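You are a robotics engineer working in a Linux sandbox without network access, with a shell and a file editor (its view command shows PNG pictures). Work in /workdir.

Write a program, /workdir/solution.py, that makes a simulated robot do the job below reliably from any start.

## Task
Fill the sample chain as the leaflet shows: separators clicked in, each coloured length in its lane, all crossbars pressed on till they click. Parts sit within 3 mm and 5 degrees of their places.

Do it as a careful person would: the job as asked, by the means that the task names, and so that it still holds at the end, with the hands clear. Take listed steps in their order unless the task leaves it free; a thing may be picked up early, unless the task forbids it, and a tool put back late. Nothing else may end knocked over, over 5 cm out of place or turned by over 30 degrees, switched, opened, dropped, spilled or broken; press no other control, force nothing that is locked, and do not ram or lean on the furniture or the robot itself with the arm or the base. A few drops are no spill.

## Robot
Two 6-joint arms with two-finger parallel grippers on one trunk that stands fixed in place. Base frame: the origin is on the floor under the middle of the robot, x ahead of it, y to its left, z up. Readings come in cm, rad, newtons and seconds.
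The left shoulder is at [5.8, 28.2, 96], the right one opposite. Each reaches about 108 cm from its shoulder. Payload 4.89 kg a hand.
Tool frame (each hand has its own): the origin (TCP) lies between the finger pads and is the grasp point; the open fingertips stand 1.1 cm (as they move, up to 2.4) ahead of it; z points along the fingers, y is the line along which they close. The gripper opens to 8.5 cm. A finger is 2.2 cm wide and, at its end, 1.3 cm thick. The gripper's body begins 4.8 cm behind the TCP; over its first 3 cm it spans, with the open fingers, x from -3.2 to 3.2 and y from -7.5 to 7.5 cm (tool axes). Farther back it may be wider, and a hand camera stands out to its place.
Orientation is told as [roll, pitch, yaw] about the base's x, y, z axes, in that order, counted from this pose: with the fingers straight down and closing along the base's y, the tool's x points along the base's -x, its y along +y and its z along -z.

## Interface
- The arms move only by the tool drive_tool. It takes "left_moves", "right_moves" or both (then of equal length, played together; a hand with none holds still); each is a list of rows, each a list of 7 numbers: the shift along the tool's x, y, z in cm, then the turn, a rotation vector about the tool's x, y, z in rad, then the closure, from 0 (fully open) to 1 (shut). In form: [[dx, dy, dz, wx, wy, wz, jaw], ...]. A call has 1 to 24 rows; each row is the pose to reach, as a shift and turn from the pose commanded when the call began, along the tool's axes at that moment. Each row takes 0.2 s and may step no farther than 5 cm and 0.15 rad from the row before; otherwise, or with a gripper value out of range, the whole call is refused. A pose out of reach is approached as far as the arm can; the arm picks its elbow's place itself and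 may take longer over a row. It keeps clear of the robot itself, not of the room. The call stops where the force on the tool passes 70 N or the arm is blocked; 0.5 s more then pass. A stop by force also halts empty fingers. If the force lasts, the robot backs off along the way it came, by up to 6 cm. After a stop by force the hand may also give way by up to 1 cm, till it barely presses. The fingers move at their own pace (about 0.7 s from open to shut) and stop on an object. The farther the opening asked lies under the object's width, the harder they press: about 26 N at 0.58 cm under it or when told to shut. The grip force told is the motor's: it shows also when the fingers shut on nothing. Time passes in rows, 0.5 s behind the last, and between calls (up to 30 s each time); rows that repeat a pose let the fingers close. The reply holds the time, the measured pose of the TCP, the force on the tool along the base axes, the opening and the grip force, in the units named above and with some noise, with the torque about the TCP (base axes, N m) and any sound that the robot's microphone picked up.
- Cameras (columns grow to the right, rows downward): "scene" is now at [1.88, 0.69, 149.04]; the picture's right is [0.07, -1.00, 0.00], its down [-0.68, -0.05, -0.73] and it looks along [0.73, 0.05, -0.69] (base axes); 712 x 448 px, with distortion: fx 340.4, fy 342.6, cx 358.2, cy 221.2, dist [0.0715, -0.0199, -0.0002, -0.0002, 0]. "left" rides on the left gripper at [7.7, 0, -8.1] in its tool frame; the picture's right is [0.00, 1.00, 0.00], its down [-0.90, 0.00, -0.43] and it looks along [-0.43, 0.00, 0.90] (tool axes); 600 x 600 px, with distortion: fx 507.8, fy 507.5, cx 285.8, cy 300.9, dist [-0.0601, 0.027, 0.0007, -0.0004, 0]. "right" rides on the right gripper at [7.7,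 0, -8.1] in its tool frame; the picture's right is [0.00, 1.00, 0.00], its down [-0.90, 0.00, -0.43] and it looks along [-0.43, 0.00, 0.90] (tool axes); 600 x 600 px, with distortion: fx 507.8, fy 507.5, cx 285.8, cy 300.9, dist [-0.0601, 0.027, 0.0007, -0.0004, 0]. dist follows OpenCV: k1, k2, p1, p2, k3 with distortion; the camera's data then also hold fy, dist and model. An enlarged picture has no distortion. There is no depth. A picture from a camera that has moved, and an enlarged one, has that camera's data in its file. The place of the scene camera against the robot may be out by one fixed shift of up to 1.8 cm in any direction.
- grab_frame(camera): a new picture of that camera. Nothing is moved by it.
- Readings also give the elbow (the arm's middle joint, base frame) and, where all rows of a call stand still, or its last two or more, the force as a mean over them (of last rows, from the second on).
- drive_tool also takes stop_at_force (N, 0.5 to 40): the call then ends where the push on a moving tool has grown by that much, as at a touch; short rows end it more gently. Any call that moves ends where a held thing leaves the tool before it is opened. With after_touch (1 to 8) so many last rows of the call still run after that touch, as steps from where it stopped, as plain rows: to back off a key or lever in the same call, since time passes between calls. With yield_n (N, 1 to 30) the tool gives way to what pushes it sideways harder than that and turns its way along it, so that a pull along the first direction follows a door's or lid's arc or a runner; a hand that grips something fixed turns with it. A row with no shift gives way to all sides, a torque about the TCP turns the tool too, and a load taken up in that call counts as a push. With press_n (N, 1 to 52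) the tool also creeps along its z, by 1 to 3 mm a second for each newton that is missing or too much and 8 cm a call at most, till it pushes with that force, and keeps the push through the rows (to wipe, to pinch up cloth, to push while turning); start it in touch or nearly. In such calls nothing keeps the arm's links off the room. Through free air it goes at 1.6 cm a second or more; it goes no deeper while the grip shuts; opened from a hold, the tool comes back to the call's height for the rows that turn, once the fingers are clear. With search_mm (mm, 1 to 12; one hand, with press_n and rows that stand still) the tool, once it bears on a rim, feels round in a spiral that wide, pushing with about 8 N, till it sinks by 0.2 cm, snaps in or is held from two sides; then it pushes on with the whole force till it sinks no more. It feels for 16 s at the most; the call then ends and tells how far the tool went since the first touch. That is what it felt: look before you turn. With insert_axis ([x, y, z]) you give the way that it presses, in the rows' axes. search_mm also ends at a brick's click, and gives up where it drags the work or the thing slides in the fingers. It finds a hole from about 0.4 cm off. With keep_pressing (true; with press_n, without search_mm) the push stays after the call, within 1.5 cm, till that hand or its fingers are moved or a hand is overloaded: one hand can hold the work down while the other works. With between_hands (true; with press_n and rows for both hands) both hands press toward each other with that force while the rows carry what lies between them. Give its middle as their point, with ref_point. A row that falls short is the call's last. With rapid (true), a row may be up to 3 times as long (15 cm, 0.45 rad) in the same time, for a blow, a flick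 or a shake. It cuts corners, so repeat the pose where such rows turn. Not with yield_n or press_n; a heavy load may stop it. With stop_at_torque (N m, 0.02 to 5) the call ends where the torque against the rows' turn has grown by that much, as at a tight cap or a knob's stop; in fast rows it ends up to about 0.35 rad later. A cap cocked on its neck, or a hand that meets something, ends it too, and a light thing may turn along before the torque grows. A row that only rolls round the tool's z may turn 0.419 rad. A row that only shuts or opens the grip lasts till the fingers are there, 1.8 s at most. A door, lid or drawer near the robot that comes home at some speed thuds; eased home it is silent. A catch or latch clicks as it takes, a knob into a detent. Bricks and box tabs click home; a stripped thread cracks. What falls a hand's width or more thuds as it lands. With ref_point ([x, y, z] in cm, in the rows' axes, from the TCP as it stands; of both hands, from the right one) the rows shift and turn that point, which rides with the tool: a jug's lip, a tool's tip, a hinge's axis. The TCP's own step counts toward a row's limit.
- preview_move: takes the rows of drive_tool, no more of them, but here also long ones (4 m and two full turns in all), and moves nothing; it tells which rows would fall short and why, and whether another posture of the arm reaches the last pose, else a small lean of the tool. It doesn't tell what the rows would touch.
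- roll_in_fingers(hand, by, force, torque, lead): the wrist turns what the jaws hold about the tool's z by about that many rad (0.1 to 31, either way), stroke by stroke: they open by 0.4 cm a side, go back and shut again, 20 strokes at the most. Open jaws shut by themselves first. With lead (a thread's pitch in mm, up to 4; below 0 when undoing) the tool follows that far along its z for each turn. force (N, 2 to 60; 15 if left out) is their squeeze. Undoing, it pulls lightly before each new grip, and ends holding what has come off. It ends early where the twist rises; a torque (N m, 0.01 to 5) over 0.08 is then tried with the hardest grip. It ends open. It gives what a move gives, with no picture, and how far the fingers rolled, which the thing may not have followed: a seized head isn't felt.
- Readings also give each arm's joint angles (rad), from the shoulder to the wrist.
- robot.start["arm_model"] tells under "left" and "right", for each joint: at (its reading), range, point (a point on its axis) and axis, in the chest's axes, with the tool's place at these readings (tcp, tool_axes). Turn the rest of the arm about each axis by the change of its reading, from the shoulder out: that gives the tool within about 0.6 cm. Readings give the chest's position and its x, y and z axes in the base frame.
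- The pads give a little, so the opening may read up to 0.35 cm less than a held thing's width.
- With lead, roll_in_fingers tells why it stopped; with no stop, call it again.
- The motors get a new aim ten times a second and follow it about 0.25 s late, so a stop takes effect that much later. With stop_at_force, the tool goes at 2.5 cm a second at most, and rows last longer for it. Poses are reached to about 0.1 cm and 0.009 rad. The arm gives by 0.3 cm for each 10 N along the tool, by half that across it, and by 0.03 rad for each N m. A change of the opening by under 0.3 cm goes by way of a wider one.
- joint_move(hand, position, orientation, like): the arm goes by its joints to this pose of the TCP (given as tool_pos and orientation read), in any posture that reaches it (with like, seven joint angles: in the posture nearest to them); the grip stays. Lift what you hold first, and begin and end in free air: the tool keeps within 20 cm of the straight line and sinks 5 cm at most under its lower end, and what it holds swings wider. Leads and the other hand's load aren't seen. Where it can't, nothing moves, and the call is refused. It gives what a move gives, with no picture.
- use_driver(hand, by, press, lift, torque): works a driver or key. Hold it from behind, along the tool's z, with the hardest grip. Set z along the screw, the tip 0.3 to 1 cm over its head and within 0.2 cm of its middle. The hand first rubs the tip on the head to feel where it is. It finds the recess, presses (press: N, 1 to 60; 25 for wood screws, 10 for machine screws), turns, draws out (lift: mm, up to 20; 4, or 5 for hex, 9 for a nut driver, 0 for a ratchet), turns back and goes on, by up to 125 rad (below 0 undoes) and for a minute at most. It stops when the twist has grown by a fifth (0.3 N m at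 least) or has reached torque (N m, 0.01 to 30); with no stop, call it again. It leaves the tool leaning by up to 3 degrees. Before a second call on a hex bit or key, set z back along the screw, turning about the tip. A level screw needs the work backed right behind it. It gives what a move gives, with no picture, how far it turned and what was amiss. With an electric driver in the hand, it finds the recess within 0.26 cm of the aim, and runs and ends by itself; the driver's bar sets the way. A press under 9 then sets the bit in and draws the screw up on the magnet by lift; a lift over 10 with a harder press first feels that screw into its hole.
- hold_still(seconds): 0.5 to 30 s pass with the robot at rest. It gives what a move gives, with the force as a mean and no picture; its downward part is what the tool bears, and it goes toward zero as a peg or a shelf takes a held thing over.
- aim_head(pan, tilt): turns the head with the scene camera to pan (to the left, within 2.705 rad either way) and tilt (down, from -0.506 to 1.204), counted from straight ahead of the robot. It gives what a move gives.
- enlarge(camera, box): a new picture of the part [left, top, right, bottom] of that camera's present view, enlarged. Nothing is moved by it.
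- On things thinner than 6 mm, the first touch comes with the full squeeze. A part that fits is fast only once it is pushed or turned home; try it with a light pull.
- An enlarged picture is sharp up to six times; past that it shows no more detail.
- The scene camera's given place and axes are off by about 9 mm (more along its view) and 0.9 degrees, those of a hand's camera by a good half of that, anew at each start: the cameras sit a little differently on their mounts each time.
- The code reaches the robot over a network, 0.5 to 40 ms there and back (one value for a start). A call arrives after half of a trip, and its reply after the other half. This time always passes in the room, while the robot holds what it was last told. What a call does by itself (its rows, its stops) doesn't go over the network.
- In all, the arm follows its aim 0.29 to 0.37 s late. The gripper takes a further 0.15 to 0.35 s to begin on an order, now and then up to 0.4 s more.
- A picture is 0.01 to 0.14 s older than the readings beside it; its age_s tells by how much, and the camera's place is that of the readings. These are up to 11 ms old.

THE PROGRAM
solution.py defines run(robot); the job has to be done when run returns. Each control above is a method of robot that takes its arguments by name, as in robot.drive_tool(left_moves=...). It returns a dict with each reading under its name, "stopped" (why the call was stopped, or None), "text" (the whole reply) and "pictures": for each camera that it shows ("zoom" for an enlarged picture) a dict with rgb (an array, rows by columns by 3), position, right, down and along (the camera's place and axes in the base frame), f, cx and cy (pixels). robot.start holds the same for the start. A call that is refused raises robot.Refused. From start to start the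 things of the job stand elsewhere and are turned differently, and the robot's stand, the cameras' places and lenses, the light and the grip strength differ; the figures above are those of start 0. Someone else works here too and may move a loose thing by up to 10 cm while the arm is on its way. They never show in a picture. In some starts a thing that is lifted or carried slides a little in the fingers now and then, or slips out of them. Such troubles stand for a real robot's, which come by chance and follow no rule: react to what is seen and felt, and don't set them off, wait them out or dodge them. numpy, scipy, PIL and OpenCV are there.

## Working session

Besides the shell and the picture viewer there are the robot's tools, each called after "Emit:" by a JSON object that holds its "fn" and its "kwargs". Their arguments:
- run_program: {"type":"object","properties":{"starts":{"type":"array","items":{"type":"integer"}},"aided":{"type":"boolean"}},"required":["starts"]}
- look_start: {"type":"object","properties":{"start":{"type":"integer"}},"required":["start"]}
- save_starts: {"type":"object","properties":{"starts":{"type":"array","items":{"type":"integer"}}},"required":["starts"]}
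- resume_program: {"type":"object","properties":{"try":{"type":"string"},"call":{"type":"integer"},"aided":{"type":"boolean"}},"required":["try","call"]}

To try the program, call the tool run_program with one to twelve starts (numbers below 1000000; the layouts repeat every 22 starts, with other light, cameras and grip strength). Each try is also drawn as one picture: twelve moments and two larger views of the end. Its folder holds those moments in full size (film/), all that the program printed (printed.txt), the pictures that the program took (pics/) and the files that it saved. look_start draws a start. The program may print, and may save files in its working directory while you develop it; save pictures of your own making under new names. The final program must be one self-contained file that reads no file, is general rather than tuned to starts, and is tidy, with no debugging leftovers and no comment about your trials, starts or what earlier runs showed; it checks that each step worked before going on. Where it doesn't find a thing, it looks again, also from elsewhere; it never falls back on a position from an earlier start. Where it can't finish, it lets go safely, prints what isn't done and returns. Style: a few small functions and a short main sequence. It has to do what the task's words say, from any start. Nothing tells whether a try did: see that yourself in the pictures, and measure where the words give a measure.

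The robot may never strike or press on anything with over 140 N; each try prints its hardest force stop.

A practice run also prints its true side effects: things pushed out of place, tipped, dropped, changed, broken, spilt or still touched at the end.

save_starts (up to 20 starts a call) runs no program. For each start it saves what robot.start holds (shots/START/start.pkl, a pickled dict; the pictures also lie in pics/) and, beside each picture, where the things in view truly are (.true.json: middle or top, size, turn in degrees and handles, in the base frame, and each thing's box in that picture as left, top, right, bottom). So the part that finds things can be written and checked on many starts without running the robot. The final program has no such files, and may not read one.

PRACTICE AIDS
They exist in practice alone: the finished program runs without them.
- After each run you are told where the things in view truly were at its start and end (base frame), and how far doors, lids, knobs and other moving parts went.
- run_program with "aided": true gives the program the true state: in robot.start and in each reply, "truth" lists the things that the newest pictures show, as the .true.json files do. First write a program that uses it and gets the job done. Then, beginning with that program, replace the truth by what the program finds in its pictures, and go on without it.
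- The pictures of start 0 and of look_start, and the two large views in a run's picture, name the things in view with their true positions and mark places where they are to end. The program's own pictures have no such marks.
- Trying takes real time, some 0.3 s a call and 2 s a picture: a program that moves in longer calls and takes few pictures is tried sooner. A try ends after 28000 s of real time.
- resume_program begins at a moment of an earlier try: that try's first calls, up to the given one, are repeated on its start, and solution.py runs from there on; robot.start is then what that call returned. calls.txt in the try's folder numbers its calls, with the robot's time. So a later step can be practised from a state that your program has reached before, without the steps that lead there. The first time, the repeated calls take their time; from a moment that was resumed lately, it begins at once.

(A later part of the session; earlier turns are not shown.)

```bash
cd /workdir && cat src/a_core.py src/b_things.py src/c_pictures.py
```

```text
"""Fill the sample chain: six separators, four coloured lengths, five crossbars.

Lengths are in cm. All poses are 4 x 4 matrices in the chain's frame: origin on the bench
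under the chain's middle, x across the chain (away from the robot), y along it, z up.
"""
import contextlib
import functools
import itertools
from collections import namedtuple
from dataclasses import dataclass

import cv2
import numpy as np
from scipy.optimize import least_squares
from scipy.spatial.distance import cdist
from scipy.spatial.transform import Rotation

X, Y, Z = np.eye(3)
BENCH_HEIGHT = 74.0
FINGERS_DOWN = np.diag([-1.0, 1.0, -1.0, 1.0])
FULL_OPENING = 8.5
SAFE_Z = 6.5

FLOOR_Z, WALL_Z = 1.6, 5.0
LINKS = (-11.2, -5.6, 0.0, 5.6, 11.2)
SCREWS = np.array([[sx * x, sy * y, z] for x, y, z in ((6.9, 11.2, 2.5), (6.8, 17.3, 1.5))
                   for sx in (-1, 1) for sy in (-1, 1)])


class Failed(Exception):
    """A step did not work."""


# ---------------------------------------------------------------- geometry

def unit(v):
    return np.asarray(v, float) / (np.linalg.norm(v, axis=-1, keepdims=True) + 1e-12)


def dot(a, b):
    return np.sum(a * b, axis=-1)


def pose(place=(0, 0, 0), axes=np.eye(3)):
    result = np.zeros(np.broadcast_shapes(np.shape(place)[:-1], np.shape(axes)[:-2]) + (4, 4))
    result[..., :3, :3], result[..., :3, 3], result[..., 3, 3] = axes, place, 1
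    return result


def slide(direction, by=1.0):
    return pose(np.multiply.outer(by, direction))


def spin(axis, by=1.0):
    return pose(axes=Rotation.from_rotvec(np.multiply.outer(by, axis)).as_matrix())


def step(six):
    """The pose of a shift and a rotation vector."""
    return slide(six[:3]) @ spin(six[3:])


def step_of(p):
    return np.r_[p[:3, 3], Rotation.from_matrix(p[:3, :3]).as_rotvec()]


def angle_between(a, b):
    return np.arccos(np.clip((np.sum(a[..., :3, :3] * b[..., :3, :3], axis=(-1, -2)) - 1) / 2, -1, 1))


inverse = np.linalg.inv


def apply(p, points):
    """The points moved by a pose, or by each of many poses."""
    return np.asarray(points, float) @ np.swapaxes(p[..., :3, :3], -1, -2) + (p[:, None] if p.ndim > 2 else p)[..., :3, 3]


def lifted(p, by):
    return slide(Z, by) @ p


def span(low, high, spacing):
    return np.linspace(low, high, int(np.ceil(abs(high - low) / spacing - 1e-6)) + 1)


def lattice(*values):
    return np.stack(np.meshgrid(*values, indexing="ij"), -1).reshape(-1, len(values)).astype(float)


def plane(xs, ys, z):
    return lattice(xs, ys, [z]).reshape(len(xs), len(ys), 3)


CAMERA = slide([7.7, 0.0, -8.1]) @ spin(Y, -0.447) @ spin(Z, np.pi / 2)
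EITHER_WAY = spin(Z, [0, np.pi])


# ---------------------------------------------------------------- the things on the bench

def boxes(*sizes):
    """Boxes given as (middle x, middle y, length in x, length in y, bottom, top)."""
    return np.array([[[x - a / 2, y - b / 2, low], [x + a / 2, y + b / 2, high]] for x, y, a, b, low, high in sizes])


def skin(shape, spacing):
    """Points all over the boxes' faces."""
    grids = [(lattice(*(span(a, b, spacing) for a, b in box.T)), box) for box in shape]
    return np.vstack([grid[np.isclose(grid[:, None], box).any((1, 2))] for grid, box in grids])


@dataclass(eq=False)
class Kind:
    """The form and colour of a thing. Its first boxes make its body; a part has depths at which it is gripped."""
    name: str
    colour: str
    shape: np.ndarray
    depths: tuple = ()
    round: bool = False
    body: int = 1

    @property
    def size(self):
        return np.ptp(self.shape[:self.body], axis=(0, 1))

    @property
    def middle(self):
        return self.shape[:self.body, 0].min(0) + self.size / 2

    @property
    def rest(self):
        """The height of its origin when it stands on the bench."""
        return -self.shape[:, 0, 2].min()

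    def points(self):
        return skin(self.shape, 0.4)

    def core(self):
        """Points well within its body."""
        return self.middle + self.size * lattice(*(span(-0.35, 0.35, 0.5 / s) for s in self.size))

    def edges(self):
        """Points on the edges of its body, each with its direction and its two faces' normals."""
        found = []
        for box, a, first, second in itertools.product(self.shape[:self.body], range(3), (-1, 1), (-1, 1)):
            half, (along, b, c) = np.ptp(box, axis=0) / 2, np.roll(np.eye(3), -a, axis=0)
            for share in span(-1, 1, max(0.06, 0.15 / half[a]))[1:-1]:
                found.append((box.mean(0) + half * (share * along + first * b + second * c), along, first * b, second * c))
        return np.swapaxes(found, 0, 1)


@dataclass(eq=False)
class Thing:
    kind: Kind
    at: np.ndarray
    measured: bool = False
    dragged: int = 0

    @property
    def place(self):
        return self.at[:3, 3]

    @property
    def middle(self):
        return apply(self.at, self.kind.middle)

    @property
    def points(self):
        return apply(self.at, self.kind.points)

    @property
    def width(self):
        """Its size along y, the line along which the fingers close if it is in the tool's frame."""
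        return round(self.kind.size[abs(self.at[1, :3]).argmax()], 1)

    def lies_like(self, other):
        return self.kind is other.kind and cdist(self.points[::7], other.points).min(1).max() < 0.5


CHAIN = Kind("chain", "dark", boxes(*[(x, 0, 0.8, length, 1.0, top) for x in (-5.4, 5.4)
                                      for length, top in ((30, WALL_Z), (31.2, 4.75), (32, 4.2))],
                                    *[(0, link, 10, 2.4, 1.0, FLOOR_Z) for link in LINKS]))
PLATE = Kind("plate", "metal", boxes((0, 0, 15.8, 36.8, 0, 1.0), *[(x, y, 0.9, 0.9, 1.0, z) for x, y, z in SCREWS],
                                    *[(x, y, 2.2, 2.4, 1.0, 2.0) for x, y, z in SCREWS[:4]]))
BACKDROP = Kind("leaflet and bins", "pale", boxes((48, 0, 29, 54, 0, 3), (49, 0, 27, 54, 3, 8), (50, 0, 24, 150, 0, 12),
                                                  (50, 0, 24, 54, 12, 17), (52, 0, 20, 54, 17, 34)))
SOCKETS = lattice([-4.5, 0, 4.5], [-2.8, 2.8], [3.3])
STAND = Kind("stand", "blue", boxes((0, 0, 14, 11, -0.6, 0), *[(x, y, 1.3, 2.4, 0, 0.6) for x, y, _ in SOCKETS]))
TRAY = Kind("tray", "yellow", boxes((0, 0, 22.4, 10, -0.4, 0), *[(0, y, 22.4, 0.8, 0, 1.4) for y in (-3.2, 3.2)]))
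RACK = Kind("rack", "yellow", boxes((0, 0, 24.4, 14.4, -0.4, 0), *[(x, 0, 2.2, 14.4, 0, 1.7) for x in (-11.1, 11.1)]))
SEPARATOR = Kind("separator", "pale", boxes((0, 0, 0.4, 2.0, -2.5, 0), (0, 0, 0.7, 2.2, -2.7, -2.5),
                                            (0, 0, 0.4, 1.4, -3.2, -2.7)),
                 (1.6, 1.2, 0.9, 0.7, 0.55, 0.45, 0.35, 0.27), body=3)
BAR = Kind("crossbar", "dark", boxes((0, 0, 11.6, 2.0, -0.6, 0), *[(x, 0, 0.36, 1.4, -1.3, -0.6) for x in (-4.8, 4.8)]),
           (0.9, 0.75, 0.6, 0.5, 0.4))

SLOTS = [slide([x, y, 4.3]) for y in (-5.6, 5.6) for x in (2.6, 0, -2.6)]
NOTCHES = [slide([0, link, WALL_Z]) for link in (-5.6, 5.6, 0.0, 11.2, -11.2)]
LANES = {Kind(f"{colour} length", colour, boxes((0, 0, 34, 2 * r, -r, r)), (r + 0.55, r + 0.35, r + 0.1), round=True):
         slide([x, 0, FLOOR_Z + r]) @ spin(Z, np.pi / 2)
         for colour, r, x in (("blue", 0.6, -1.3), ("grey", 0.7, 1.3), ("orange", 0.8, -3.9), ("green", 0.6, 3.9))}
SEATS = [(SEPARATOR, slot) for slot in SLOTS] + list(LANES.items()) + [(BAR, notch) for notch in NOTCHES]
FIXED = [Thing(kind, np.eye(4)) for kind in (CHAIN, PLATE)]


def upper_face(thing):
    """The frame, within the thing's own, of the face of its body that looks up, and the body's half size in it."""
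    turns = np.vstack([spin(Y, np.arange(4) * np.pi / 2), spin(X, [-np.pi / 2, np.pi / 2])])
    turn = turns[(thing.at @ turns)[:, 2, 2].argmax()]
    half = abs(thing.kind.size @ turn[:3, :3]) / 2
    return slide(thing.kind.middle) @ turn @ slide(Z, half[2]), half


def upright(thing):
    return thing.at[2, 2] > 0.7


def on_edge(thing):
    return thing.kind is BAR and abs(thing.at[2, 1]) > 0.65


def fingertip(opening):
    """How far the fingertips stand ahead of the TCP."""
    return np.sqrt(5.75 ** 2 - (opening / 2 - 0.57) ** 2) - 3.33


@functools.cache
def hand(opening):
    """The gripper as a kind of thing, in the tool's frame."""
    tip, half = fingertip(opening), opening / 2
    fingers = [(0, side * (half + 0.65), 2.2, 1.3, tip - 3.9, tip) for side in (-1, 1)]
    knuckles = [(0, side * (half + 2.55), 2.6, 2.5, tip - 4.5, tip - min(2.45 + opening / 4, 3.25)) for side in (-1, 1)]
    links = [(0, side * (half + 1.55), 3.6, 3.1, tip - 6.0, tip - 3.7) for side in (-1, 1)]
    links += [(0, side * (4.3 + opening / 6.25), 4, 4, -7.5, -3.4) for side in (-1, 1)]
    body = [(0, 0, 6.4, 9, -7.5, -4.8), (-0.8, 0, 9.4, 9, -12, -7.5), (7.8, 0, 4.2, 2.8, -12, -7.4)]
    kind = Kind("hand", "dark", boxes(*fingers, *knuckles, *links, *body))
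    kind.points = np.vstack([skin(kind.shape[:2], 0.45), skin(kind.shape[2:6], 0.9), skin(kind.shape[6:] + [[-0.4], [0.4]], 1.2)])
    return kind


class Relief:
    """The height of whatever stands on the bench, cell by cell."""

    CELL, CORNER = 0.1, np.array([-20.0, -72.0])

    def __init__(self, things):
        self.heights, self.widened = np.zeros((640, 1440), np.float32), {}
        for thing in things:
            for box in thing.kind.shape:
                self.add(box, thing.at, thing.kind.round)

    def add(self, box, at, rounded):
        cells = np.ix_(*(np.arange(c.min(), c.max() + 1) for c in self.cells(apply(at, lattice(*box.T)))))
        along_x, along_y, upward, origin = inverse(at)[:3].T[..., None, None]
        ground = origin + sum(way * (corner + self.CELL * c) for way, corner, c in zip((along_x, along_y), self.CORNER, cells))
        crossings = (box[..., None, None] - ground) / (upward + 1e-9)
        bottom, top = crossings.min(0).max(0), crossings.max(0).min(0)
        sunk = box[1, 1] - np.sqrt(np.maximum(box[1, 1] ** 2 - ground[1] ** 2, 0)) if rounded else 0
        self.heights[cells] = np.maximum(self.heights[cells], (top - sunk) * (bottom < top))

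    def cells(self, points):
        return tuple(np.clip((points[..., k] - self.CORNER[k]) / self.CELL + 0.5, 0, size - 1).astype(int)
                     for k, size in enumerate(self.heights.shape))

    def gap(self, points, margin):
        """How far the points stay above everything within the margin of them; with a margin, the backdrop counts too."""
        size = 2 * int(round(margin / self.CELL)) + 1
        if size not in self.widened:
            heights = np.maximum(self.heights, KEEP_OUT.heights) if margin else self.heights
            self.widened[size] = cv2.dilate(heights, np.ones((size, size), np.uint8))
        return (points[..., 2] - self.widened[size][self.cells(points)]).min(-1)


KEEP_OUT = Relief([Thing(BACKDROP, np.eye(4))])


# ---------------------------------------------------------------- pictures

HUES = {"orange": (20, 11), "yellow": (46, 14), "green": (120, 40), "blue": (218, 25)}


def ramp(values, zero, one):
    return np.clip((values - zero) / (one - zero), 0, 1).astype(np.float32)


def likeness(picture, colour):
    """1 where the picture has this colour, 0 where it hasn't."""
    hue, saturation, value = cv2.split(cv2.cvtColor(picture, cv2.COLOR_RGB2HSV))
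    if colour in HUES:
        middle, width = HUES[colour]
        return ramp(abs(hue - middle), width * 1.2, width * 0.8) * ramp(saturation, 0.3, 0.45) * ramp(value, 0.1, 0.2)
    plain = ramp(saturation * value, 0.24, 0.14)
    if colour == "dark":
        return plain * ramp(value, 0.62, 0.46)
    return plain * ramp(value, 0.08, 0.2) * (ramp(value, 0.8, 0.66) if colour == "grey" else 1)


class View:
    """An undistorted picture with the pose of its camera, and the hand if that shows in it."""

    def __init__(self, picture, eye, own=()):
        rgb = np.float32(picture["rgb"])
        self.grey = rgb.mean(2)
        self.colours = cv2.GaussianBlur(rgb, (0, 0), 0.8) / (np.percentile(rgb.max(2), 80) * eye.tint)
        self.f, self.centre = picture["f"], np.array([picture["cx"], picture["cy"]])
        axes = np.column_stack([picture["right"], picture["down"], picture["along"]])
        self.told = pose(picture["position"], Rotation.from_matrix(axes).as_matrix())
        self.eye, self.own, self.likenesses = eye, list(own), {}

    @property
    def pose(self):
        return inverse(self.eye.chain) @ self.told @ self.eye.mount

    def project(self, points):
        q = apply(inverse(self.pose), points)
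        return q[..., :2] / np.maximum(q[..., 2:], 1e-3) * self.f + self.centre

    def scale(self, points):
        """Pixels per cm at these points."""
        return self.f / np.linalg.norm(points - self.pose[:3, 3], axis=-1)

    def sample(self, image, points, outside=0.0):
        uv = self.project(points).astype(np.float32)
        flat = uv.reshape(-1, 2)
        flat = np.resize(flat, (-(-len(flat) // 512), 512, 2))
        got = cv2.remap(image, flat, None, cv2.INTER_LINEAR, borderValue=(outside,) * 4)
        count = uv.size // 2
        return got.reshape((-1,) + image.shape[2:])[:count].reshape(uv.shape[:-1] + image.shape[2:])

    def likeness(self, colour):
        if colour not in self.likenesses:
            self.likenesses[colour] = likeness(self.colours, colour)
        return self.likenesses[colour]

    def clear_of(self, things, points, colour=None):
        """1 where the picture shows neither the hand, nor things of that colour, nor any that may hide the points."""
        mask, back = np.ones_like(self.grey), inverse(self.pose)
        for thing in [*things, *self.own]:
            sight = apply(inverse(thing.at), np.vstack([points, self.pose[:3, 3]]))
            for box in thing.kind.shape:
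                behind = (sight < box[0]).all(0).any() or (sight > box[1]).all(0).any()
                corners = apply(thing.at, lattice(*(box + np.array([[-1], [1]]) * (0 if thing.kind.round else 0.2)).T))
                if apply(back, corners)[:, 2].min() > 1 and (thing.kind.colour == colour or not behind):
                    cv2.fillConvexPoly(mask, cv2.convexHull(np.int32(np.rint(self.project(corners)))), 0)
        return mask


class Eye:
    """A camera, with what has been learnt about its mount, its colour cast and the chain's place."""

    def __init__(self, robot, name, chain):
        self.robot, self.name, self.chain, self.mount = robot, name, chain, np.eye(4)
        self.lens, self.tint = robot.start["pictures"][name], np.ones(3, np.float32)

    def picture(self, told=None, points=None, own=()):
        """The whole view, or the part that holds the points (seen from the camera pose told)."""
        size = np.array(self.lens["rgb"].shape[1::-1], float)
        low, high = np.zeros(2), size
        if points is not None:
            q = apply(inverse(inverse(self.chain) @ told @ self.mount), points)
            uv = q[:, :2] / np.maximum(q[:, 2:], 1.0) * self.lens["f"] + [self.lens["cx"], self.lens["cy"]]
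            half = size / 2 * np.clip((np.ptp(uv, axis=0) / size).max(), 1 / 6, 1)
            middle = np.clip((uv.min(0) + uv.max(0)) / 2, half, size - half)
            low, high = middle - half, middle + half
        reply = self.robot.enlarge(camera=self.name, box=[int(round(c)) for c in (*low, *high)])
        return View(reply["pictures"]["zoom"], self, own)

    def balance(self, view):
        """Take the colour cast from the bare bench."""
        bench = view.colours[(view.likeness("pale") > 0.9) & (view.colours.max(2) > 0.75)]
        tint = np.median(bench, axis=0) * self.tint if len(bench) else self.tint
        self.tint = tint / tint.max()


def locate(kind, views, height, known=(), area=((-14, 33), (-66, 66))):
    """Yield the likeliest flat-lying poses of such a thing at that height, each with its score up to 1."""
    half = kind.size[:2] / 2
    cell = 0.3 if half[1] < 2 else 0.5
    rim = int(np.hypot(*half + 1.5) / cell)
    grid = plane(*(np.arange(a - rim * cell, b + rim * cell, cell) for a, b in area), height)
    masks = [view.clear_of(known, lattice(*area, [height + 0.1]), kind.colour) for view in views]
    seen = sum(view.sample(mask, grid) for view, mask in zip(views, masks))
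    alike = sum(view.sample(mask * view.likeness(kind.colour), grid) for view, mask in zip(views, masks))
    alike, unlike = np.array([alike, seen - alike]) / np.maximum(seen, 1)
    offsets, grid = plane(*[np.arange(-rim, rim + 1) * cell] * 2, 0), grid[rim:-rim, rim:-rim]
    best, yaws = np.zeros((2, *grid.shape[:2]), np.float32)
    for yaw in np.arange(0, np.pi, min(0.08, 0.5 / half[0])):
        outside = (abs(apply(spin(Z, -yaw), offsets)[..., :2]) - half).max(-1)
        inner, around = ramp(outside, 0, -cell), np.float32((outside > 0.5) & (outside < 1.3))
        score = (cv2.matchTemplate(alike, inner / inner.sum() - around / around.sum(), cv2.TM_CCORR)
                 - cv2.matchTemplate(unlike, inner / inner.sum() / 2, cv2.TM_CCORR))
        yaws[score > best] = yaw
        best = np.maximum(best, score)
    while best.max() > 0:
        cell = np.unravel_index(best.argmax(), best.shape)
        at = slide(grid[cell]) @ spin(Z, float(yaws[cell]))
        yield float(best[cell]), at
        best[(abs(apply(inverse(at), grid)[..., :2]) < half + [1.5, 1.0]).all(-1)] = 0


def ground_plan(view, place):
    """Points of the bench round that place, and the picture's brightness at them."""
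    grid = place + plane(span(-22, 22, 0.1), span(-22, 22, 0.1), 1.2)
    return grid, view.sample(view.colours.mean(2), grid, 1.0) + 0.1


def changes(view, place, before, explained):
    """Yield where a separator may have come since the earlier ground plan of this view, each with its score."""
    (grid, now), near = ground_plan(view, place), np.ones((3, 3), np.uint8)
    now *= 128 / np.float32(cv2.medianBlur(np.uint8(np.clip(128.5 * now / before, 32, 255)), 71))
    change = ramp(np.maximum(now - cv2.dilate(before, near), cv2.erode(before, near) - now), 0.03, 0.09)
    mask = view.sample(view.clear_of(explained, place + lattice([-40, 40], [-40, 40], [-1])), grid) * (grid[..., 0] > -15)
    score = cv2.GaussianBlur(change * cv2.erode(mask, near, iterations=4), (0, 0), 10)
    while score.max() > 0:
        cell = np.unravel_index(score.argmax(), score.shape)
        yield 2 * float(score[cell]), slide(grid[cell] - SEPARATOR.middle)
        score[np.linalg.norm(grid - grid[cell], axis=-1) < 3.0] = 0


def outline(kind, camera):
    """Points on the edges that the camera sees (all in the thing's frame), their normals, and which are contour."""
    if kind.round:
        length, radius, _ = kind.shape[0, 1]
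        facing = unit(camera * [0, 1, 1])
        across = np.cross(facing, X)
        sides = lattice(span(-length, length, 0.5), [-radius, radius], [0])
        ends = lattice([-length, length], span(-0.25, 0.25, 0.05) * radius, [radius])
        ends[:, 2] *= np.sign(length - np.sign(ends[:, 0]) * camera[0])
        points = np.vstack([sides, ends]) @ [X, across, facing]
        tangents = np.repeat([X, across], [len(sides), len(ends)], axis=0)
        outward, faces = points * [0, 1, 1], np.ones(len(points))
        outward[len(sides):] = points[len(sides):] * X
    else:
        points, tangents, first, second = kind.edges
        outward, faces = first + second, sum(dot(face, camera - points) > 0 for face in (first, second))
    normals = unit(np.cross(tangents, points - camera))
    normals *= np.sign(dot(normals, outward))[:, None]
    return points[faces > 0], normals[faces > 0], faces[faces > 0] == 1


def edges_near(thing, view, reach, mask):
    """For each point of the outline: how far outward the picture has an edge, and how clear that is."""
    points, normals, contour = outline(thing.kind, apply(inverse(thing.at), view.pose[:3, 3]))
    used = (view.sample(mask, apply(thing.at, points)) > 0.9) & (contour | (reach < 0.25))
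    points, normals, contour = points[used], normals[used], contour[used]
    if not used.any():
        return points, normals, np.zeros(0), np.zeros(0), np.zeros(0)
    offsets = np.linspace(-reach, reach, 31)
    pixel = max(1.2 / float(view.scale(thing.place)), reach / 20)

    def along(image, by):
        return view.sample(image, apply(thing.at, points[:, None] + (offsets[:, None] + by) * normals[:, None]))

    strength = np.linalg.norm(along(view.colours, pixel) - along(view.colours, -pixel), axis=-1)
    strength *= along(mask, 2 * pixel) * along(mask, -2 * pixel)
    if thing.kind.colour != "pale":
        inner, outer = (along(view.likeness(thing.kind.colour), side * pixel) for side in (-2.5, 2.5))
        strength *= np.where(contour[:, None], np.clip(inner - outer, 0.2, 1), inner * outer)
    best = (strength * np.exp(-(offsets / reach) ** 2)).argmax(1)
    peak = strength * (abs(np.arange(31) - best[:, None]) <= 2)
    trust = np.where(normals @ thing.at[2, :3] < -0.25, 0.2, 1)
    return points, normals, peak ** 2 @ offsets / (dot(peak, peak) + 1e-9), ramp(peak.max(1), 0.02, 0.12), trust


def coloured_share(thing, views, masks):
    """How much of the thing's place in the pictures has its colour; one picture may be left out for its glare."""
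    core = apply(thing.at, thing.kind.core)
    shown = np.array([view.sample(mask, core) for view, mask in zip(views, masks)])
    alike = shown * [view.sample(view.likeness(thing.kind.colour), core) for view in views]
    return np.max((alike.sum() - np.r_[0, alike.sum(1)]) / (shown.sum() - np.r_[0, shown.sum(1)] + 1))


def fit(thing, views, freedom, reach=1.0, others=()):
    """Move the thing till its outline lies on edges in the pictures; returns the share that does.

    The columns of freedom are the steps, in the thing's frame, by which it may well be off.
    """
    start = thing.at
    masks = [view.clear_of(others, thing.points * [1, 1, 0] + Z * thing.points[:, 2].max()) for view in views]
    finest = max(0.12, 2.5 / min(float(view.scale(thing.place)) for view in views))
    for reach in np.maximum(reach * np.array([1, 1, 0.6, 0.35, 0.22, 0.15, 0]), finest):
        found = [edges_near(thing, view, reach, mask) for view, mask in zip(views, masks)]
        points, normals, gaps, clear, trust = map(np.concatenate, zip(*found))
        rows, change = np.hstack([normals, np.cross(points, normals)]), np.zeros(6)
        prior = reach ** 2 * inverse(freedom @ freedom.T)
        for _ in range(5):
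            weighted = rows.T * clear * trust / (1 + (4 * (gaps - rows @ change) / reach) ** 2)
            change = np.linalg.solve(weighted @ rows + prior, weighted @ gaps - prior @ step_of(inverse(start) @ thing.at))
        thing.at = thing.at @ step(change)
    support = (clear * trust) @ (abs(gaps - rows @ change) < finest / 2) / max(trust.sum(), 30)
    return float(support * ramp(coloured_share(thing, views, masks), 0.4, 0.8))
```

```bash
cd /workdir && cat src/d_arms.py src/e_chain.py src/f_parts.py
```

```text
# ---------------------------------------------------------------- arms

def aimed(target, distance, heading, slant, roll=0.0):
    """The tool pose whose camera faces the target along the heading, slanted from straight down."""
    camera = slide(target) @ spin(Z, heading) @ spin(Y, -slant) @ FINGERS_DOWN @ spin(Z, np.pi / 2 + roll)
    return camera @ slide(Z, -distance) @ inverse(CAMERA)


def backed(tool, by):
    """The tool drawn back from a grip: as nearly upward as the fingers' plane allows."""
    return slide(unit(Z - tool[2, 1] * tool[:3, 1]), by) @ tool


class Arm:
    """One arm with its gripper and its camera."""

    OFFSET, WRIST, HAND, REACH = 13.4, 10.0, 24.2, 80.8

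    def __init__(self, robot, name, chain, readings, tried):
        self.robot, self.name, self.readings, self.tried = robot, name, readings, tried
        self.side = 1 if name == "left" else -1
        self.eye = Eye(robot, name, chain)
        self.opening, self.load = FULL_OPENING, None
        self.foot = np.add(robot.start["chest position"], [6.0, 42.0 * self.side, 0.0])

    def reading(self, key):
        return np.array(self.readings[f"{self.name}_{key}"], float)

    @property
    def pose(self):
        turned = pose(self.reading("tool_pos"), Rotation.from_euler("xyz", self.reading("orientation")).as_matrix())
        return inverse(self.eye.chain) @ turned @ FINGERS_DOWN

    @property
    def base(self):
        return apply(inverse(self.eye.chain), self.foot)

    def wrist(self, place, z):
        """How far the arm is stretched, and the tool's x axis at zero roll of the wrist."""
        centre = place - self.HAND * z - self.base
        aside = np.arcsin(np.minimum(1.0, self.OFFSET / np.hypot(centre[..., 0], centre[..., 1])))
        heading = np.arctan2(centre[..., 1], centre[..., 0]) + self.side * aside
        ahead = np.stack([np.cos(heading), np.sin(heading), 0 * heading], -1)
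        link = unit(np.cross(z, np.cross(Z, ahead)))
        joint = centre - self.WRIST * link
        return np.hypot(dot(joint, ahead), joint[..., 2]), -link

    def posture(self, tool):
        stretch, x = self.wrist(tool[..., :3, 3], tool[..., :3, 2])
        return stretch, np.arctan2(dot(x, tool[..., :3, 1]), dot(x, tool[..., :3, 0]))

    def strain(self, tool):
        """How awkward the pose is for the arm; inf if it is out of reach."""
        stretch, roll = self.posture(tool)
        lean = np.arccos(np.clip(-tool[..., 2, 2], -1, 1))
        cost = 3 * lean ** 2 + 0.15 * np.maximum(stretch - self.REACH + 4, 0) + 0.03 * roll ** 2
        return np.where((stretch > 35) & (stretch < self.REACH) & (abs(roll) < 2.9) & (lean < 1.2), cost, np.inf)

    def between(self, a, b, share):
        """The pose on the way from a to b, with the wrist kept within its range."""
        place = a[:3, 3] + share * (b[:3, 3] - a[:3, 3])
        if angle_between(a, b) < 0.5 and abs(self.posture(a)[1] - self.posture(b)[1]) < 1.5:
            return pose(place, (a @ spin(step_of(inverse(a) @ b)[3:], share))[:3, :3])
        z = unit(a[:3, 2] + share * (b[:3, 2] - a[:3, 2]))
        roll = (1 - share) * self.posture(a)[1] + share * self.posture(b)[1]
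        x = apply(spin(z, -roll), self.wrist(place, z)[1])
        return pose(place, np.column_stack([x, np.cross(z, x), z]))

    def path(self, a, b, pace):
        """Poses from a to b in steps that a row may take."""
        least = max(np.linalg.norm(b[:3, 3] - a[:3, 3]) / pace, angle_between(a, b) / 0.12, 1)
        for count in itertools.count(int(np.ceil(least))):
            poses = np.array([self.between(a, b, k / count) for k in range(count + 1)])
            if angle_between(poses[1:], poses[:-1]).max() < 0.12:
                return list(poses[1:])

    def drive(self, poses, **options):
        """Play the poses as rows; returns why the arm stopped, if it did."""
        start = inverse(self.pose)
        rows = [[*step_of(start @ p).tolist(), 1 - self.opening / FULL_OPENING] for p in poses]
        self.readings.update(heard=None)
        try:
            self.readings.update(self.robot.drive_tool(**{f"{self.name}_moves": rows}, **options))
        except self.robot.Refused as refusal:
            raise Failed(f"a move was refused: {refusal}") from None
        lost = self.load and ("left the tool" in (self.readings["stopped"] or "") or not self.holds(self.load))
        if lost and not self.clicked:
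            name, self.load = self.load.kind.name, None
            raise Failed(f"the {name} slipped out")
        return self.readings["stopped"]

    @property
    def clicked(self):
        return "snap" in str(self.readings["heard"])

    def holds(self, load):
        return -0.5 < self.reading("grip_width") - load.width < 0.2 and self.reading("grip_force") > 2.5

    def take(self, kind, at):
        """Note that the part at that pose sits midway between the fingers."""
        held = inverse(self.pose) @ at
        self.load = Thing(kind, slide(Y, -apply(held, kind.middle)[1]) @ held)

    def grip(self, kind, at, gently=False):
        """Shut the fingers on the part; gently where the pads get so little of it that they would ride over it."""
        part = Thing(kind, inverse(self.pose) @ at)
        self.set_fingers(part.width - 0.28 if gently else 0.0)
        if gently and self.reading("grip_force") < 5.5:
            self.set_fingers(part.width - 0.48)
        if not self.holds(part):
            raise Failed(f"the fingers missed the {kind.name}")
        self.take(kind, at)

    def reluctance(self, tools):
        """The cost of doing once more what has come to nothing at these places."""
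        return 3.0 * sum(np.linalg.norm(tools[:, :3, 3] - place, axis=1) < 1.0 for place in self.tried)

    def move(self, *goals, pace=4.0, **options):
        """Go through the goals in turn; returns why the arm stopped, if it did."""
        poses = [self.pose]
        for goal in goals:
            poses += self.path(poses[-1], goal, pace)
        for chunk in np.array_split(np.array(poses[1:]), -(-(len(poses) - 1) // 20)):
            if self.drive(chunk, **options):
                return self.readings["stopped"]
        return None

    def short_of(self, goal):
        return np.linalg.norm(self.pose[:3, 3] - goal[:3, 3])

    def settle(self, goal):
        """Take out what a long move leaves over."""
        for _ in range(3):
            if self.short_of(goal) > 0.035 or angle_between(self.pose, goal) > 0.006:
                self.move(goal)

    def reach_to(self, goal, slack=0.1):
        """Go there gently; nothing may be in the way before the last bit."""
        if self.move(goal, pace=0.5, stop_at_force=4) and self.short_of(goal) > slack:
            raise Failed("something is in the hand's way")

    def set_fingers(self, opening):
        self.opening = opening
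        self.drive([self.pose] * 2)

    def raised(self, tool):
        """The pose, lifted as far as hand and load need to pass over everything."""
        points = hand(self.load.width if self.load else self.opening).points
        points = np.vstack([points, self.load.points]) if self.load else points
        return lifted(tool, max(0.0, SAFE_Z - apply(tool, points)[:, 2].min()))

    def rise(self):
        start = lifted(self.pose, 2.0) if self.load else backed(self.pose, 2.0)
        self.move(start, self.raised(start), pace=1.2)

    def go(self, goal):
        """Travel to the goal, or to right above it if it lies low."""
        start = self.raised(self.pose)
        way = [self.raised(p) for p in self.path(start, self.raised(goal), 3.6)]
        if self.move(start, *way, way[-1]) or self.short_of(way[-1]) > 2.0:
            raise Failed(f"the {self.name} arm did not get there")

    def park(self):
        rest = inverse(self.eye.chain) @ slide(self.foot + [42, 20 * self.side, 8]) @ FINGERS_DOWN
        if self.short_of(rest) > 2.0:
            self.go(rest)

    def look(self, points=None):
        own = Thing(hand(round(float(self.reading("grip_width")), 1)), self.pose)
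        return self.eye.picture(self.eye.chain @ self.pose @ CAMERA, points, [own])

    def look_at(self, target, sight, distance, relief, width=40):
        """A picture of the target from as near that direction as the arm can come."""
        self.opening = FULL_OPENING
        tools = aimed(target, distance, *lattice(span(0, 6.0, 0.26), span(0, 0.9, 0.15), span(0, 5.8, 0.52)).T)
        cost = (8 * np.linalg.norm((tools @ CAMERA)[:, :3, 2] - sight, axis=1) + self.strain(tools)
                + 0.4 * abs(self.posture(tools)[1] - self.posture(self.pose)[1]))
        for tool in tools[np.argsort(cost)[:np.isfinite(cost).sum()]]:
            if relief.gap(apply(tool, hand(FULL_OPENING).points), 1.5) > 2.0:
                self.go(tool)
                return self.look(target + lattice(*[(-width / 2, width / 2)] * 2, [0]))
        raise Failed(f"the {self.name} camera can't see that place")


# ---------------------------------------------------------------- finding the chain

def chain_offset(view, reach, angles):
    """The shift and turn on the bench that lay the chain's black ladder on the picture."""
    walls = lattice([-5.4, 5.4], span(-14, 14, 1.4), [2.0, 3.2, 4.3])
    rungs = lattice(span(-4, 4, 1), LINKS, [FLOOR_Z])
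    gaps = lattice(span(-2, 4, 1), [-14, -8.4, -2.8, 2.8, 8.4, 14], [1.0])
    around = np.vstack([lattice([-9.5, 11], span(-15, 15, 1.5), [0]), lattice(span(-6, 6, 1.5), [-18, 18], [1])])
    dark = cv2.GaussianBlur(view.likeness("dark"), (0, 0), 0.25 * float(view.scale(np.zeros(3))))
    best = np.zeros(3)
    for spacing, width, turns in ((max(0.4, reach / 30), reach, angles), (0.2, 1.0, span(-0.04, 0.04, 0.02))):
        shifts = best * [1, 1, 0] + lattice(span(-width, width, spacing), span(-width, width, spacing), [0])
        tried = []
        for angle in best[2] + np.asarray(turns):
            score = sum(weight * view.sample(dark, shifts[:, None] + apply(spin(Z, angle), part), 0.3).mean(1)
                        for weight, part in ((1, walls), (0.7, rungs), (-0.8, gaps), (-0.6, around)))
            tried.append((score.max(), *shifts[score.argmax(), :2], angle))
        top, *best = max(tried)
        best = np.array(best)
    return top, slide(best * [1, 1, 0]) @ spin(Z, best[2])


def find_screw(view, near, reach):
    """The pixel of the hexagon socket of the screw near that point, or None."""
    cell, rim = 0.04, 10
    offsets = np.arange(-int(reach / cell) - rim, int(reach / cell) + rim + 1) * cell
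    points = near + plane(offsets, offsets, 0)
    patch = view.sample(view.grey, points)
    radius = np.hypot(*np.mgrid[-rim:rim + 1, -rim:rim + 1]) * cell
    head, mask = cv2.GaussianBlur(np.float32(radius > 0.2), (0, 0), 1), np.float32(radius < 0.35)
    kernel = (head - head[mask > 0].mean()) * mask
    contrast = cv2.matchTemplate(patch, kernel / (kernel ** 2).sum(), cv2.TM_CCORR)
    match = np.nan_to_num(cv2.matchTemplate(patch, head, cv2.TM_CCOEFF_NORMED, mask=mask), posinf=0, neginf=0)
    match *= np.clip(contrast / 40, 0, 1)
    i, j = np.add(np.unravel_index(match[1:-1, 1:-1].argmax(), np.subtract(match.shape, 2)), 1)
    if match[i, j] < 0.75:
        return None
    peak = [(a - c) / (2 * (a - 2 * b + c) - 1e-9) for a, b, c in (match[i - 1:i + 2, j], match[i, j - 1:j + 2])]
    return view.project(points[i + rim, j + rim] + cell * np.clip([*peak, 0], -1, 1))


def sightings(view, offset, reach):
    found = [(view, screw, find_screw(view, apply(offset, screw), reach)) for screw in SCREWS]
    return [item for item in found if item[2] is not None]


def adjust(eye, seen, chain_doubt, mount_doubt):
    """Fit the camera's mount and the chain's place to the screws seen; returns their errors."""
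    chain, mount = eye.chain, step_of(eye.mount)

    def errors(x):
        eye.mount, eye.chain = step(x[:6]), chain @ step([*x[6:9], 0, 0, x[9]])
        misses = [(view.project(screw) - uv) / view.scale(screw) for view, screw, uv in seen]
        return np.r_[0.02 * x[:6] / mount_doubt, 0.02 * x[6:] / chain_doubt, np.ravel(misses)]

    x = least_squares(errors, np.r_[mount, np.zeros(4)], loss="soft_l1", f_scale=0.04).x
    return np.linalg.norm(errors(x)[10:].reshape(-1, 2), axis=1)


def calibrate(arm):
    """Look at the chain's screws from all round, which gives the camera's mount and the chain's place."""
    doubts = np.array([5, 5, 2, 0.3]), np.array([0.8, 0.8, 0.8, 0.01, 0.01, 0.01])
    views, seen = [], []
    for distance, heading, slant in ((36, 1.6, 0.1), (30, 2.5, -0.35), (29, 1.6, 0.6), (33, 0, 0.55),
                                     (30, -1.5, 0.65), (31, -1.0, 0.2)):
        tools = slide(unit(arm.base * [1, 1, 0]), span(0, 15, 1)) @ aimed(2 * Z, distance, arm.side * heading, slant)
        for tool in tools[np.isfinite(arm.strain(tools))][:1]:
            arm.go(tool)
            views.append(arm.look())
            arm.eye.balance(views[-1])
            _, offset = chain_offset(views[-1], 3.0 if seen else 6.0, [0.0] if seen else span(-0.15, 0.15, 0.05))
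            if not seen:
                arm.eye.chain, offset = arm.eye.chain @ offset, np.eye(4)
            seen += sightings(views[-1], offset, 0.8)
            adjust(arm.eye, seen, *doubts)
    for reach in (0.4, 0.2):
        seen = [item for view in views for item in sightings(view, np.eye(4), reach)]
        misses = adjust(arm.eye, seen, *doubts)
    if len(seen) < 14 or np.median(misses) > 0.08:
        raise Failed("the chain's screws were not found")


def calibrate_head(view, chain):
    """Fit the scene camera's mount to the chain's place as the hands have found it."""
    eye = view.eye
    seen = sightings(view, chain_offset(view, 2.0, [0.0])[1], 0.8)
    eye.mount, eye.chain = inverse(view.told) @ chain @ inverse(eye.chain) @ view.told @ eye.mount, chain
    if len(seen) >= 4:
        adjust(eye, seen, np.full(4, 1e-3), np.array([1, 1, 1.5, 0.015, 0.015, 0.015]))


# ---------------------------------------------------------------- measuring things

FREE = np.diag([2, 2, 2, 0.05, 0.3, 0.3])
TUMBLED = np.diag([1, 1, 1, 0.4, 0.4, 0.4])
IN_HAND = np.diag([0.5, 0.1, 0.3, 0.002, 0.1, 0.005])


def level(at):
    """The freedom of a thing at that pose to slide and turn on what it lies on."""
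    return np.kron(np.eye(2), at[:3, :3].T) @ np.diag([2, 2, 0.01, 0.001, 0.001, 0.3])


def best_fit(kind, guesses, views, freedom, others, reach=1.0):
    """The support and pose of the best fit from these poses."""
    things = [Thing(kind, at) for at in guesses]
    supports = [fit(thing, views, freedom, reach, others) for thing in things]
    return max(supports), things[np.argmax(supports)].at


def on_ray(at, view, height):
    """The pose moved along the camera's line of sight to that height."""
    ray = at[:3, 3] - view.pose[:3, 3]
    return slide(ray, (height - at[2, 3]) / ray[2]) @ at


def grooves(at, view):
    """How strongly the three grooves of a crossbar's top show on this face."""
    face = view.sample(view.grey, apply(at, plane(span(-3.6, 3.6, 0.1), span(-0.66, 0.66, 0.02), 0)), np.nan)
    ridges = face - cv2.blur(face, (9, 1))
    return float(np.std(np.median(np.nan_to_num(ridges / (face + 10)), axis=0)))


def levelled(at):
    """The pose turned about its x axis till its y axis is level and its z axis looks up."""
    across = unit(np.cross(Z, at[:3, 0]))
    return pose(at[:3, 3], np.column_stack([at[:3, 0], across, np.cross(at[:3, 0], across)]))


def footing(kind):
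    """The part's skin, a little shrunk so that what only stands beside it doesn't count."""
    return kind.middle + (kind.points - kind.middle) * [0.97, 0.3 if kind.round else 0.88, 0.97]


def rested(part, relief):
    """The pose in which the part would come to rest if it were let down where it is."""
    face = upper_face(part)[0]
    top = part.at @ face
    pitch, roll = lattice(span(-0.36, 0.36, 0.012), [0] if part.kind.round else span(-0.45, 0.45, 0.09)).T
    poses = slide(top[:3, 3]) @ spin(Z, np.arctan2(top[1, 0], top[0, 0])) @ spin(Y, pitch) @ spin(X, roll) @ inverse(face)
    gaps = relief.gap(apply(poses, footing(part.kind)), 0)
    best = np.argmax(gaps - 0.01 * part.kind.size.max() * abs(pitch) - 0.05 * abs(roll))
    return lifted(poses[best], -gaps[best])


def grounded(part, support, views, others):
    """The part's support and pose, resting on known things if the pictures allow that; none if it is inside the chain."""
    low = rested(part, Relief(others))
    low_support, low = best_fit(part.kind, [low], views, level(low), others, 0.4)
    alike = abs(low[2, 3] - part.place[2]) < 0.7 and not on_edge(part)
    if low_support > support - 0.15 * alike:
        return low_support, low
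    return support * (Relief(FIXED).gap(apply(part.at, footing(part.kind)), 0) > -0.5), part.at


def right_way_up(at, views):
    """A crossbar's pose, turned over if its upper face shows no grooves."""
    upright, turned = sorted((at, at @ slide(Z, -0.6) @ spin(X, np.pi)), key=lambda p: -p[2, 2])
    plain = np.median([grooves(upright, view) for view in views]) < 0.0045
    return turned if upright[2, 2] > 0.7 and plain else upright


def measure_long(kind, near, flat, views, others):
    """Fit a crossbar or a length at any height and slope."""
    heights, slope = ((0.8, 2.2, 3.8, 5.6), 0.1) if kind.round else ((1.1, 2.2, 3.5, 4.9), 0.2)
    guesses = [on_ray(flat, views[0], z) @ spin(Y, pitch) for z in heights for pitch in (0, -slope, slope)]
    if kind is BAR:
        guesses += [on_ray(flat, views[0], z) @ spin(X, roll) for z in (1.2, 2.3) for roll in (-1.15, 1.15)]
    support, at = best_fit(kind, [near, *guesses], views, FREE, others)
    return grounded(Thing(kind, levelled(at) if kind.round else right_way_up(at, views)), support, views, others)


@functools.cache
def tumbles():
    """Every way up of a separator, in steps of some 13 degrees, with its middle at the origin."""
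    heading, tilt = np.transpose([(heading, tilt) for tilt in np.arange(15) * np.pi / 14
                                  for heading in span(0, 2 * np.pi, 0.23 / (np.sin(tilt) + 0.01))[1:]])
    turns = (spin(Z, heading) @ spin(Y, tilt))[:, None] @ spin(Z, np.arange(12) * np.pi / 12)
    return turns.reshape(-1, 4, 4) @ slide(-SEPARATOR.middle)


def evidence(view, place, slack):
    """What speaks, pixel by pixel, for an edge across each of eight directions, a shaded face and a lit face."""
    scale = float(view.scale(place))
    size = 2 * max(1, round(0.06 * scale)) + 1
    plain = np.float32(cv2.medianBlur(np.uint8(view.grey), size) / np.percentile(view.grey, 80))
    fine, coarse = ([cv2.Sobel(cv2.GaussianBlur(plain, (0, 0), blur), -1, *order, scale=1 / 8)
                     for order in ((1, 0), (0, 1))] for blur in (0.6, size - 1))
    sharp, angle = np.hypot(*fine) - np.hypot(*coarse), np.arctan2(*fine[::-1])
    disc = cv2.getStructuringElement(cv2.MORPH_ELLIPSE, (2 * round(slack * scale) + 1,) * 2)
    edges = [cv2.dilate(ramp(sharp, 0.003, 0.015) * np.cos(angle - k * np.pi / 8) ** 12, disc) - 0.45 for k in range(8)]
    smooth = cv2.erode(ramp(sharp, 0.04, 0.01), np.ones((size, size), np.uint8)) * view.likeness("pale")
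    return np.array(edges + [smooth * ramp(view.colours.max(2), least, least + 0.2) - 1 for least in (0.05, 0.35)])


def unhidden(view, place, others):
    return view.clear_of(others, [place + 0.5 * unit((view.pose[:3, 3] - place) * [1, 1, 0])], SEPARATOR.colour)


def marks(poses, view):
    """Yield for a separator in each pose the pixels on its edges and faces, and each one's layer of evidence."""
    across, heights = span(-0.7, 0.7, 0.35), span(-2.1, -0.3, 0.36)
    blade = np.vstack([lattice([-0.2, 0.2], across, heights), lattice([0], [-1, 1], heights), lattice([0], across, [0])])
    normals = np.sign(blade + Z) * (abs(blade) == [0.2, 1.0, 0.0])
    points, tangents, first, second = SEPARATOR.edges[:, ::2]
    for batch in np.array_split(poses, len(poses) // 300 + 1):
        camera, pixels = apply(inverse(batch), view.pose[None, :3, 3]), view.project(apply(batch, np.vstack([points, blade])))
        du, dv = np.moveaxis(view.project(apply(batch, points + 0.1 * tangents)) - pixels[:, :len(points)], -1, 0)
        layers = np.hstack([np.rint(np.arctan2(du, -dv) * 8 / np.pi) % 8, 8 + (batch[:, 2, :3] @ normals.T > 0.5)])
        shown = np.hstack([np.maximum(dot(first, camera - points), dot(second, camera - points)) > 0,
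                           dot(normals, unit(camera - blade)) > 0.35])
        yield from ((uv[keep], layer[keep].astype(int)) for uv, layer, keep in zip(pixels, layers, shown))


def votes(poses, shifts, view, others):
    """Yield for each pose how well the picture roughly agrees with a separator in it, after each of the shifts."""
    place, reach, rim = apply(poses[0], SEPARATOR.middle), 36, 20
    origin, zoom = view.project(place), 7 / float(view.scale(place))
    warp = np.c_[zoom * np.eye(2), reach + rim - zoom * origin]
    layers = [cv2.warpAffine(cv2.GaussianBlur(layer, (0, 0), 0.4 / zoom), warp, (2 * (reach + rim) + 1,) * 2)
              for layer in evidence(view, place, 0.14) * unhidden(view, place, others)]
    windows = np.lib.stride_tricks.sliding_window_view(np.int8(np.multiply(layers, 60)), (2 * reach + 1,) * 2, (1, 2))
    offsets = np.int32(np.clip(np.rint(zoom * (view.project(place + shifts) - origin)), -reach, reach) + reach)
    offsets = offsets @ [1, 2 * reach + 1]
    for pixels, layer in marks(poses, view):
        u, v = np.int32(np.rint(zoom * (pixels - origin)) + rim).T
        yield windows[layer, v, u].sum(0, dtype=np.int16).take(offsets)


def agreement(separators, view, others):
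    """Yield for each separator how well the picture agrees with it in detail."""
    layers = evidence(view, separators[0].middle, 0.05)
    for thing, (pixels, layer) in zip(separators, marks(np.array([thing.at for thing in separators]), view)):
        u, v = np.clip(np.int32(np.rint(pixels)), 0, np.subtract(view.grey.shape[::-1], 1)).T
        yield layers[layer, v, u] @ unhidden(view, thing.middle, others)[v, u]


def separator_guesses(place, views, others):
    """The separators over that place of the bench that agree best with the pictures, no two alike."""
    poses = slide(place * [1, 1, 0] + 2 * Z) @ tumbles()
    shifts = lattice(span(-2.6, 2.6, 0.2), span(-2.6, 2.6, 0.2), span(-1.8, 3.0, 0.2))
    totals = map(sum, zip(*(votes(poses, shifts, view, others) for view in views)))
    scores, best = np.transpose([(total.max(), total.argmax()) for total in totals])
    guesses = []
    for at in (slide(shifts[best]) @ poses)[np.argsort(-scores)[:200]]:
        if not any(np.linalg.norm(at[:3, 3] - guess.place) < 0.7 and angle_between(guess.at, at @ EITHER_WAY).min() < 0.4
                   for guess in guesses):
            guesses.append(Thing(SEPARATOR, at))
    return guesses[:10]


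def measure_separator(place, views, others):
    """Fit a separator that lies, stands or leans any way up; it has to rest on something."""
    guesses = separator_guesses(place, views, others)
    for guess in guesses:
        fit(guess, views, TUMBLED, 0.4, others)
    poses = np.array([guess.at for guess in guesses])
    gaps = Relief(others).gap(apply(poses, footing(SEPARATOR))[:, :, None], 0)
    resting = (gaps.min(1) < 0.45) & (np.mean(gaps < -0.3, axis=1) < 0.3)
    supports = resting * np.sum([list(agreement(guesses, view, others)) for view in views], axis=0) / 54
    gap = gaps[supports.argmax()].min()
    return supports.max(), lifted(poses[supports.argmax()], -gap * (abs(gap) < 0.25))


def measure(thing, views, others):
    """The support and pose of a thing near its known place, from a view from above and slanting ones."""
    kind, near = thing.kind, thing.at
    if kind is SEPARATOR:
        return measure_separator(thing.middle, views, others)
    _, flat = next(locate(kind, views[:1], near[2, 3], others, [(c - 7, c + 7) for c in thing.place[:2]]), (0, near))
    if kind.depths:
        return measure_long(kind, near, flat, views, others)
    return best_fit(kind, [near, flat], views, level(flat), others)
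```

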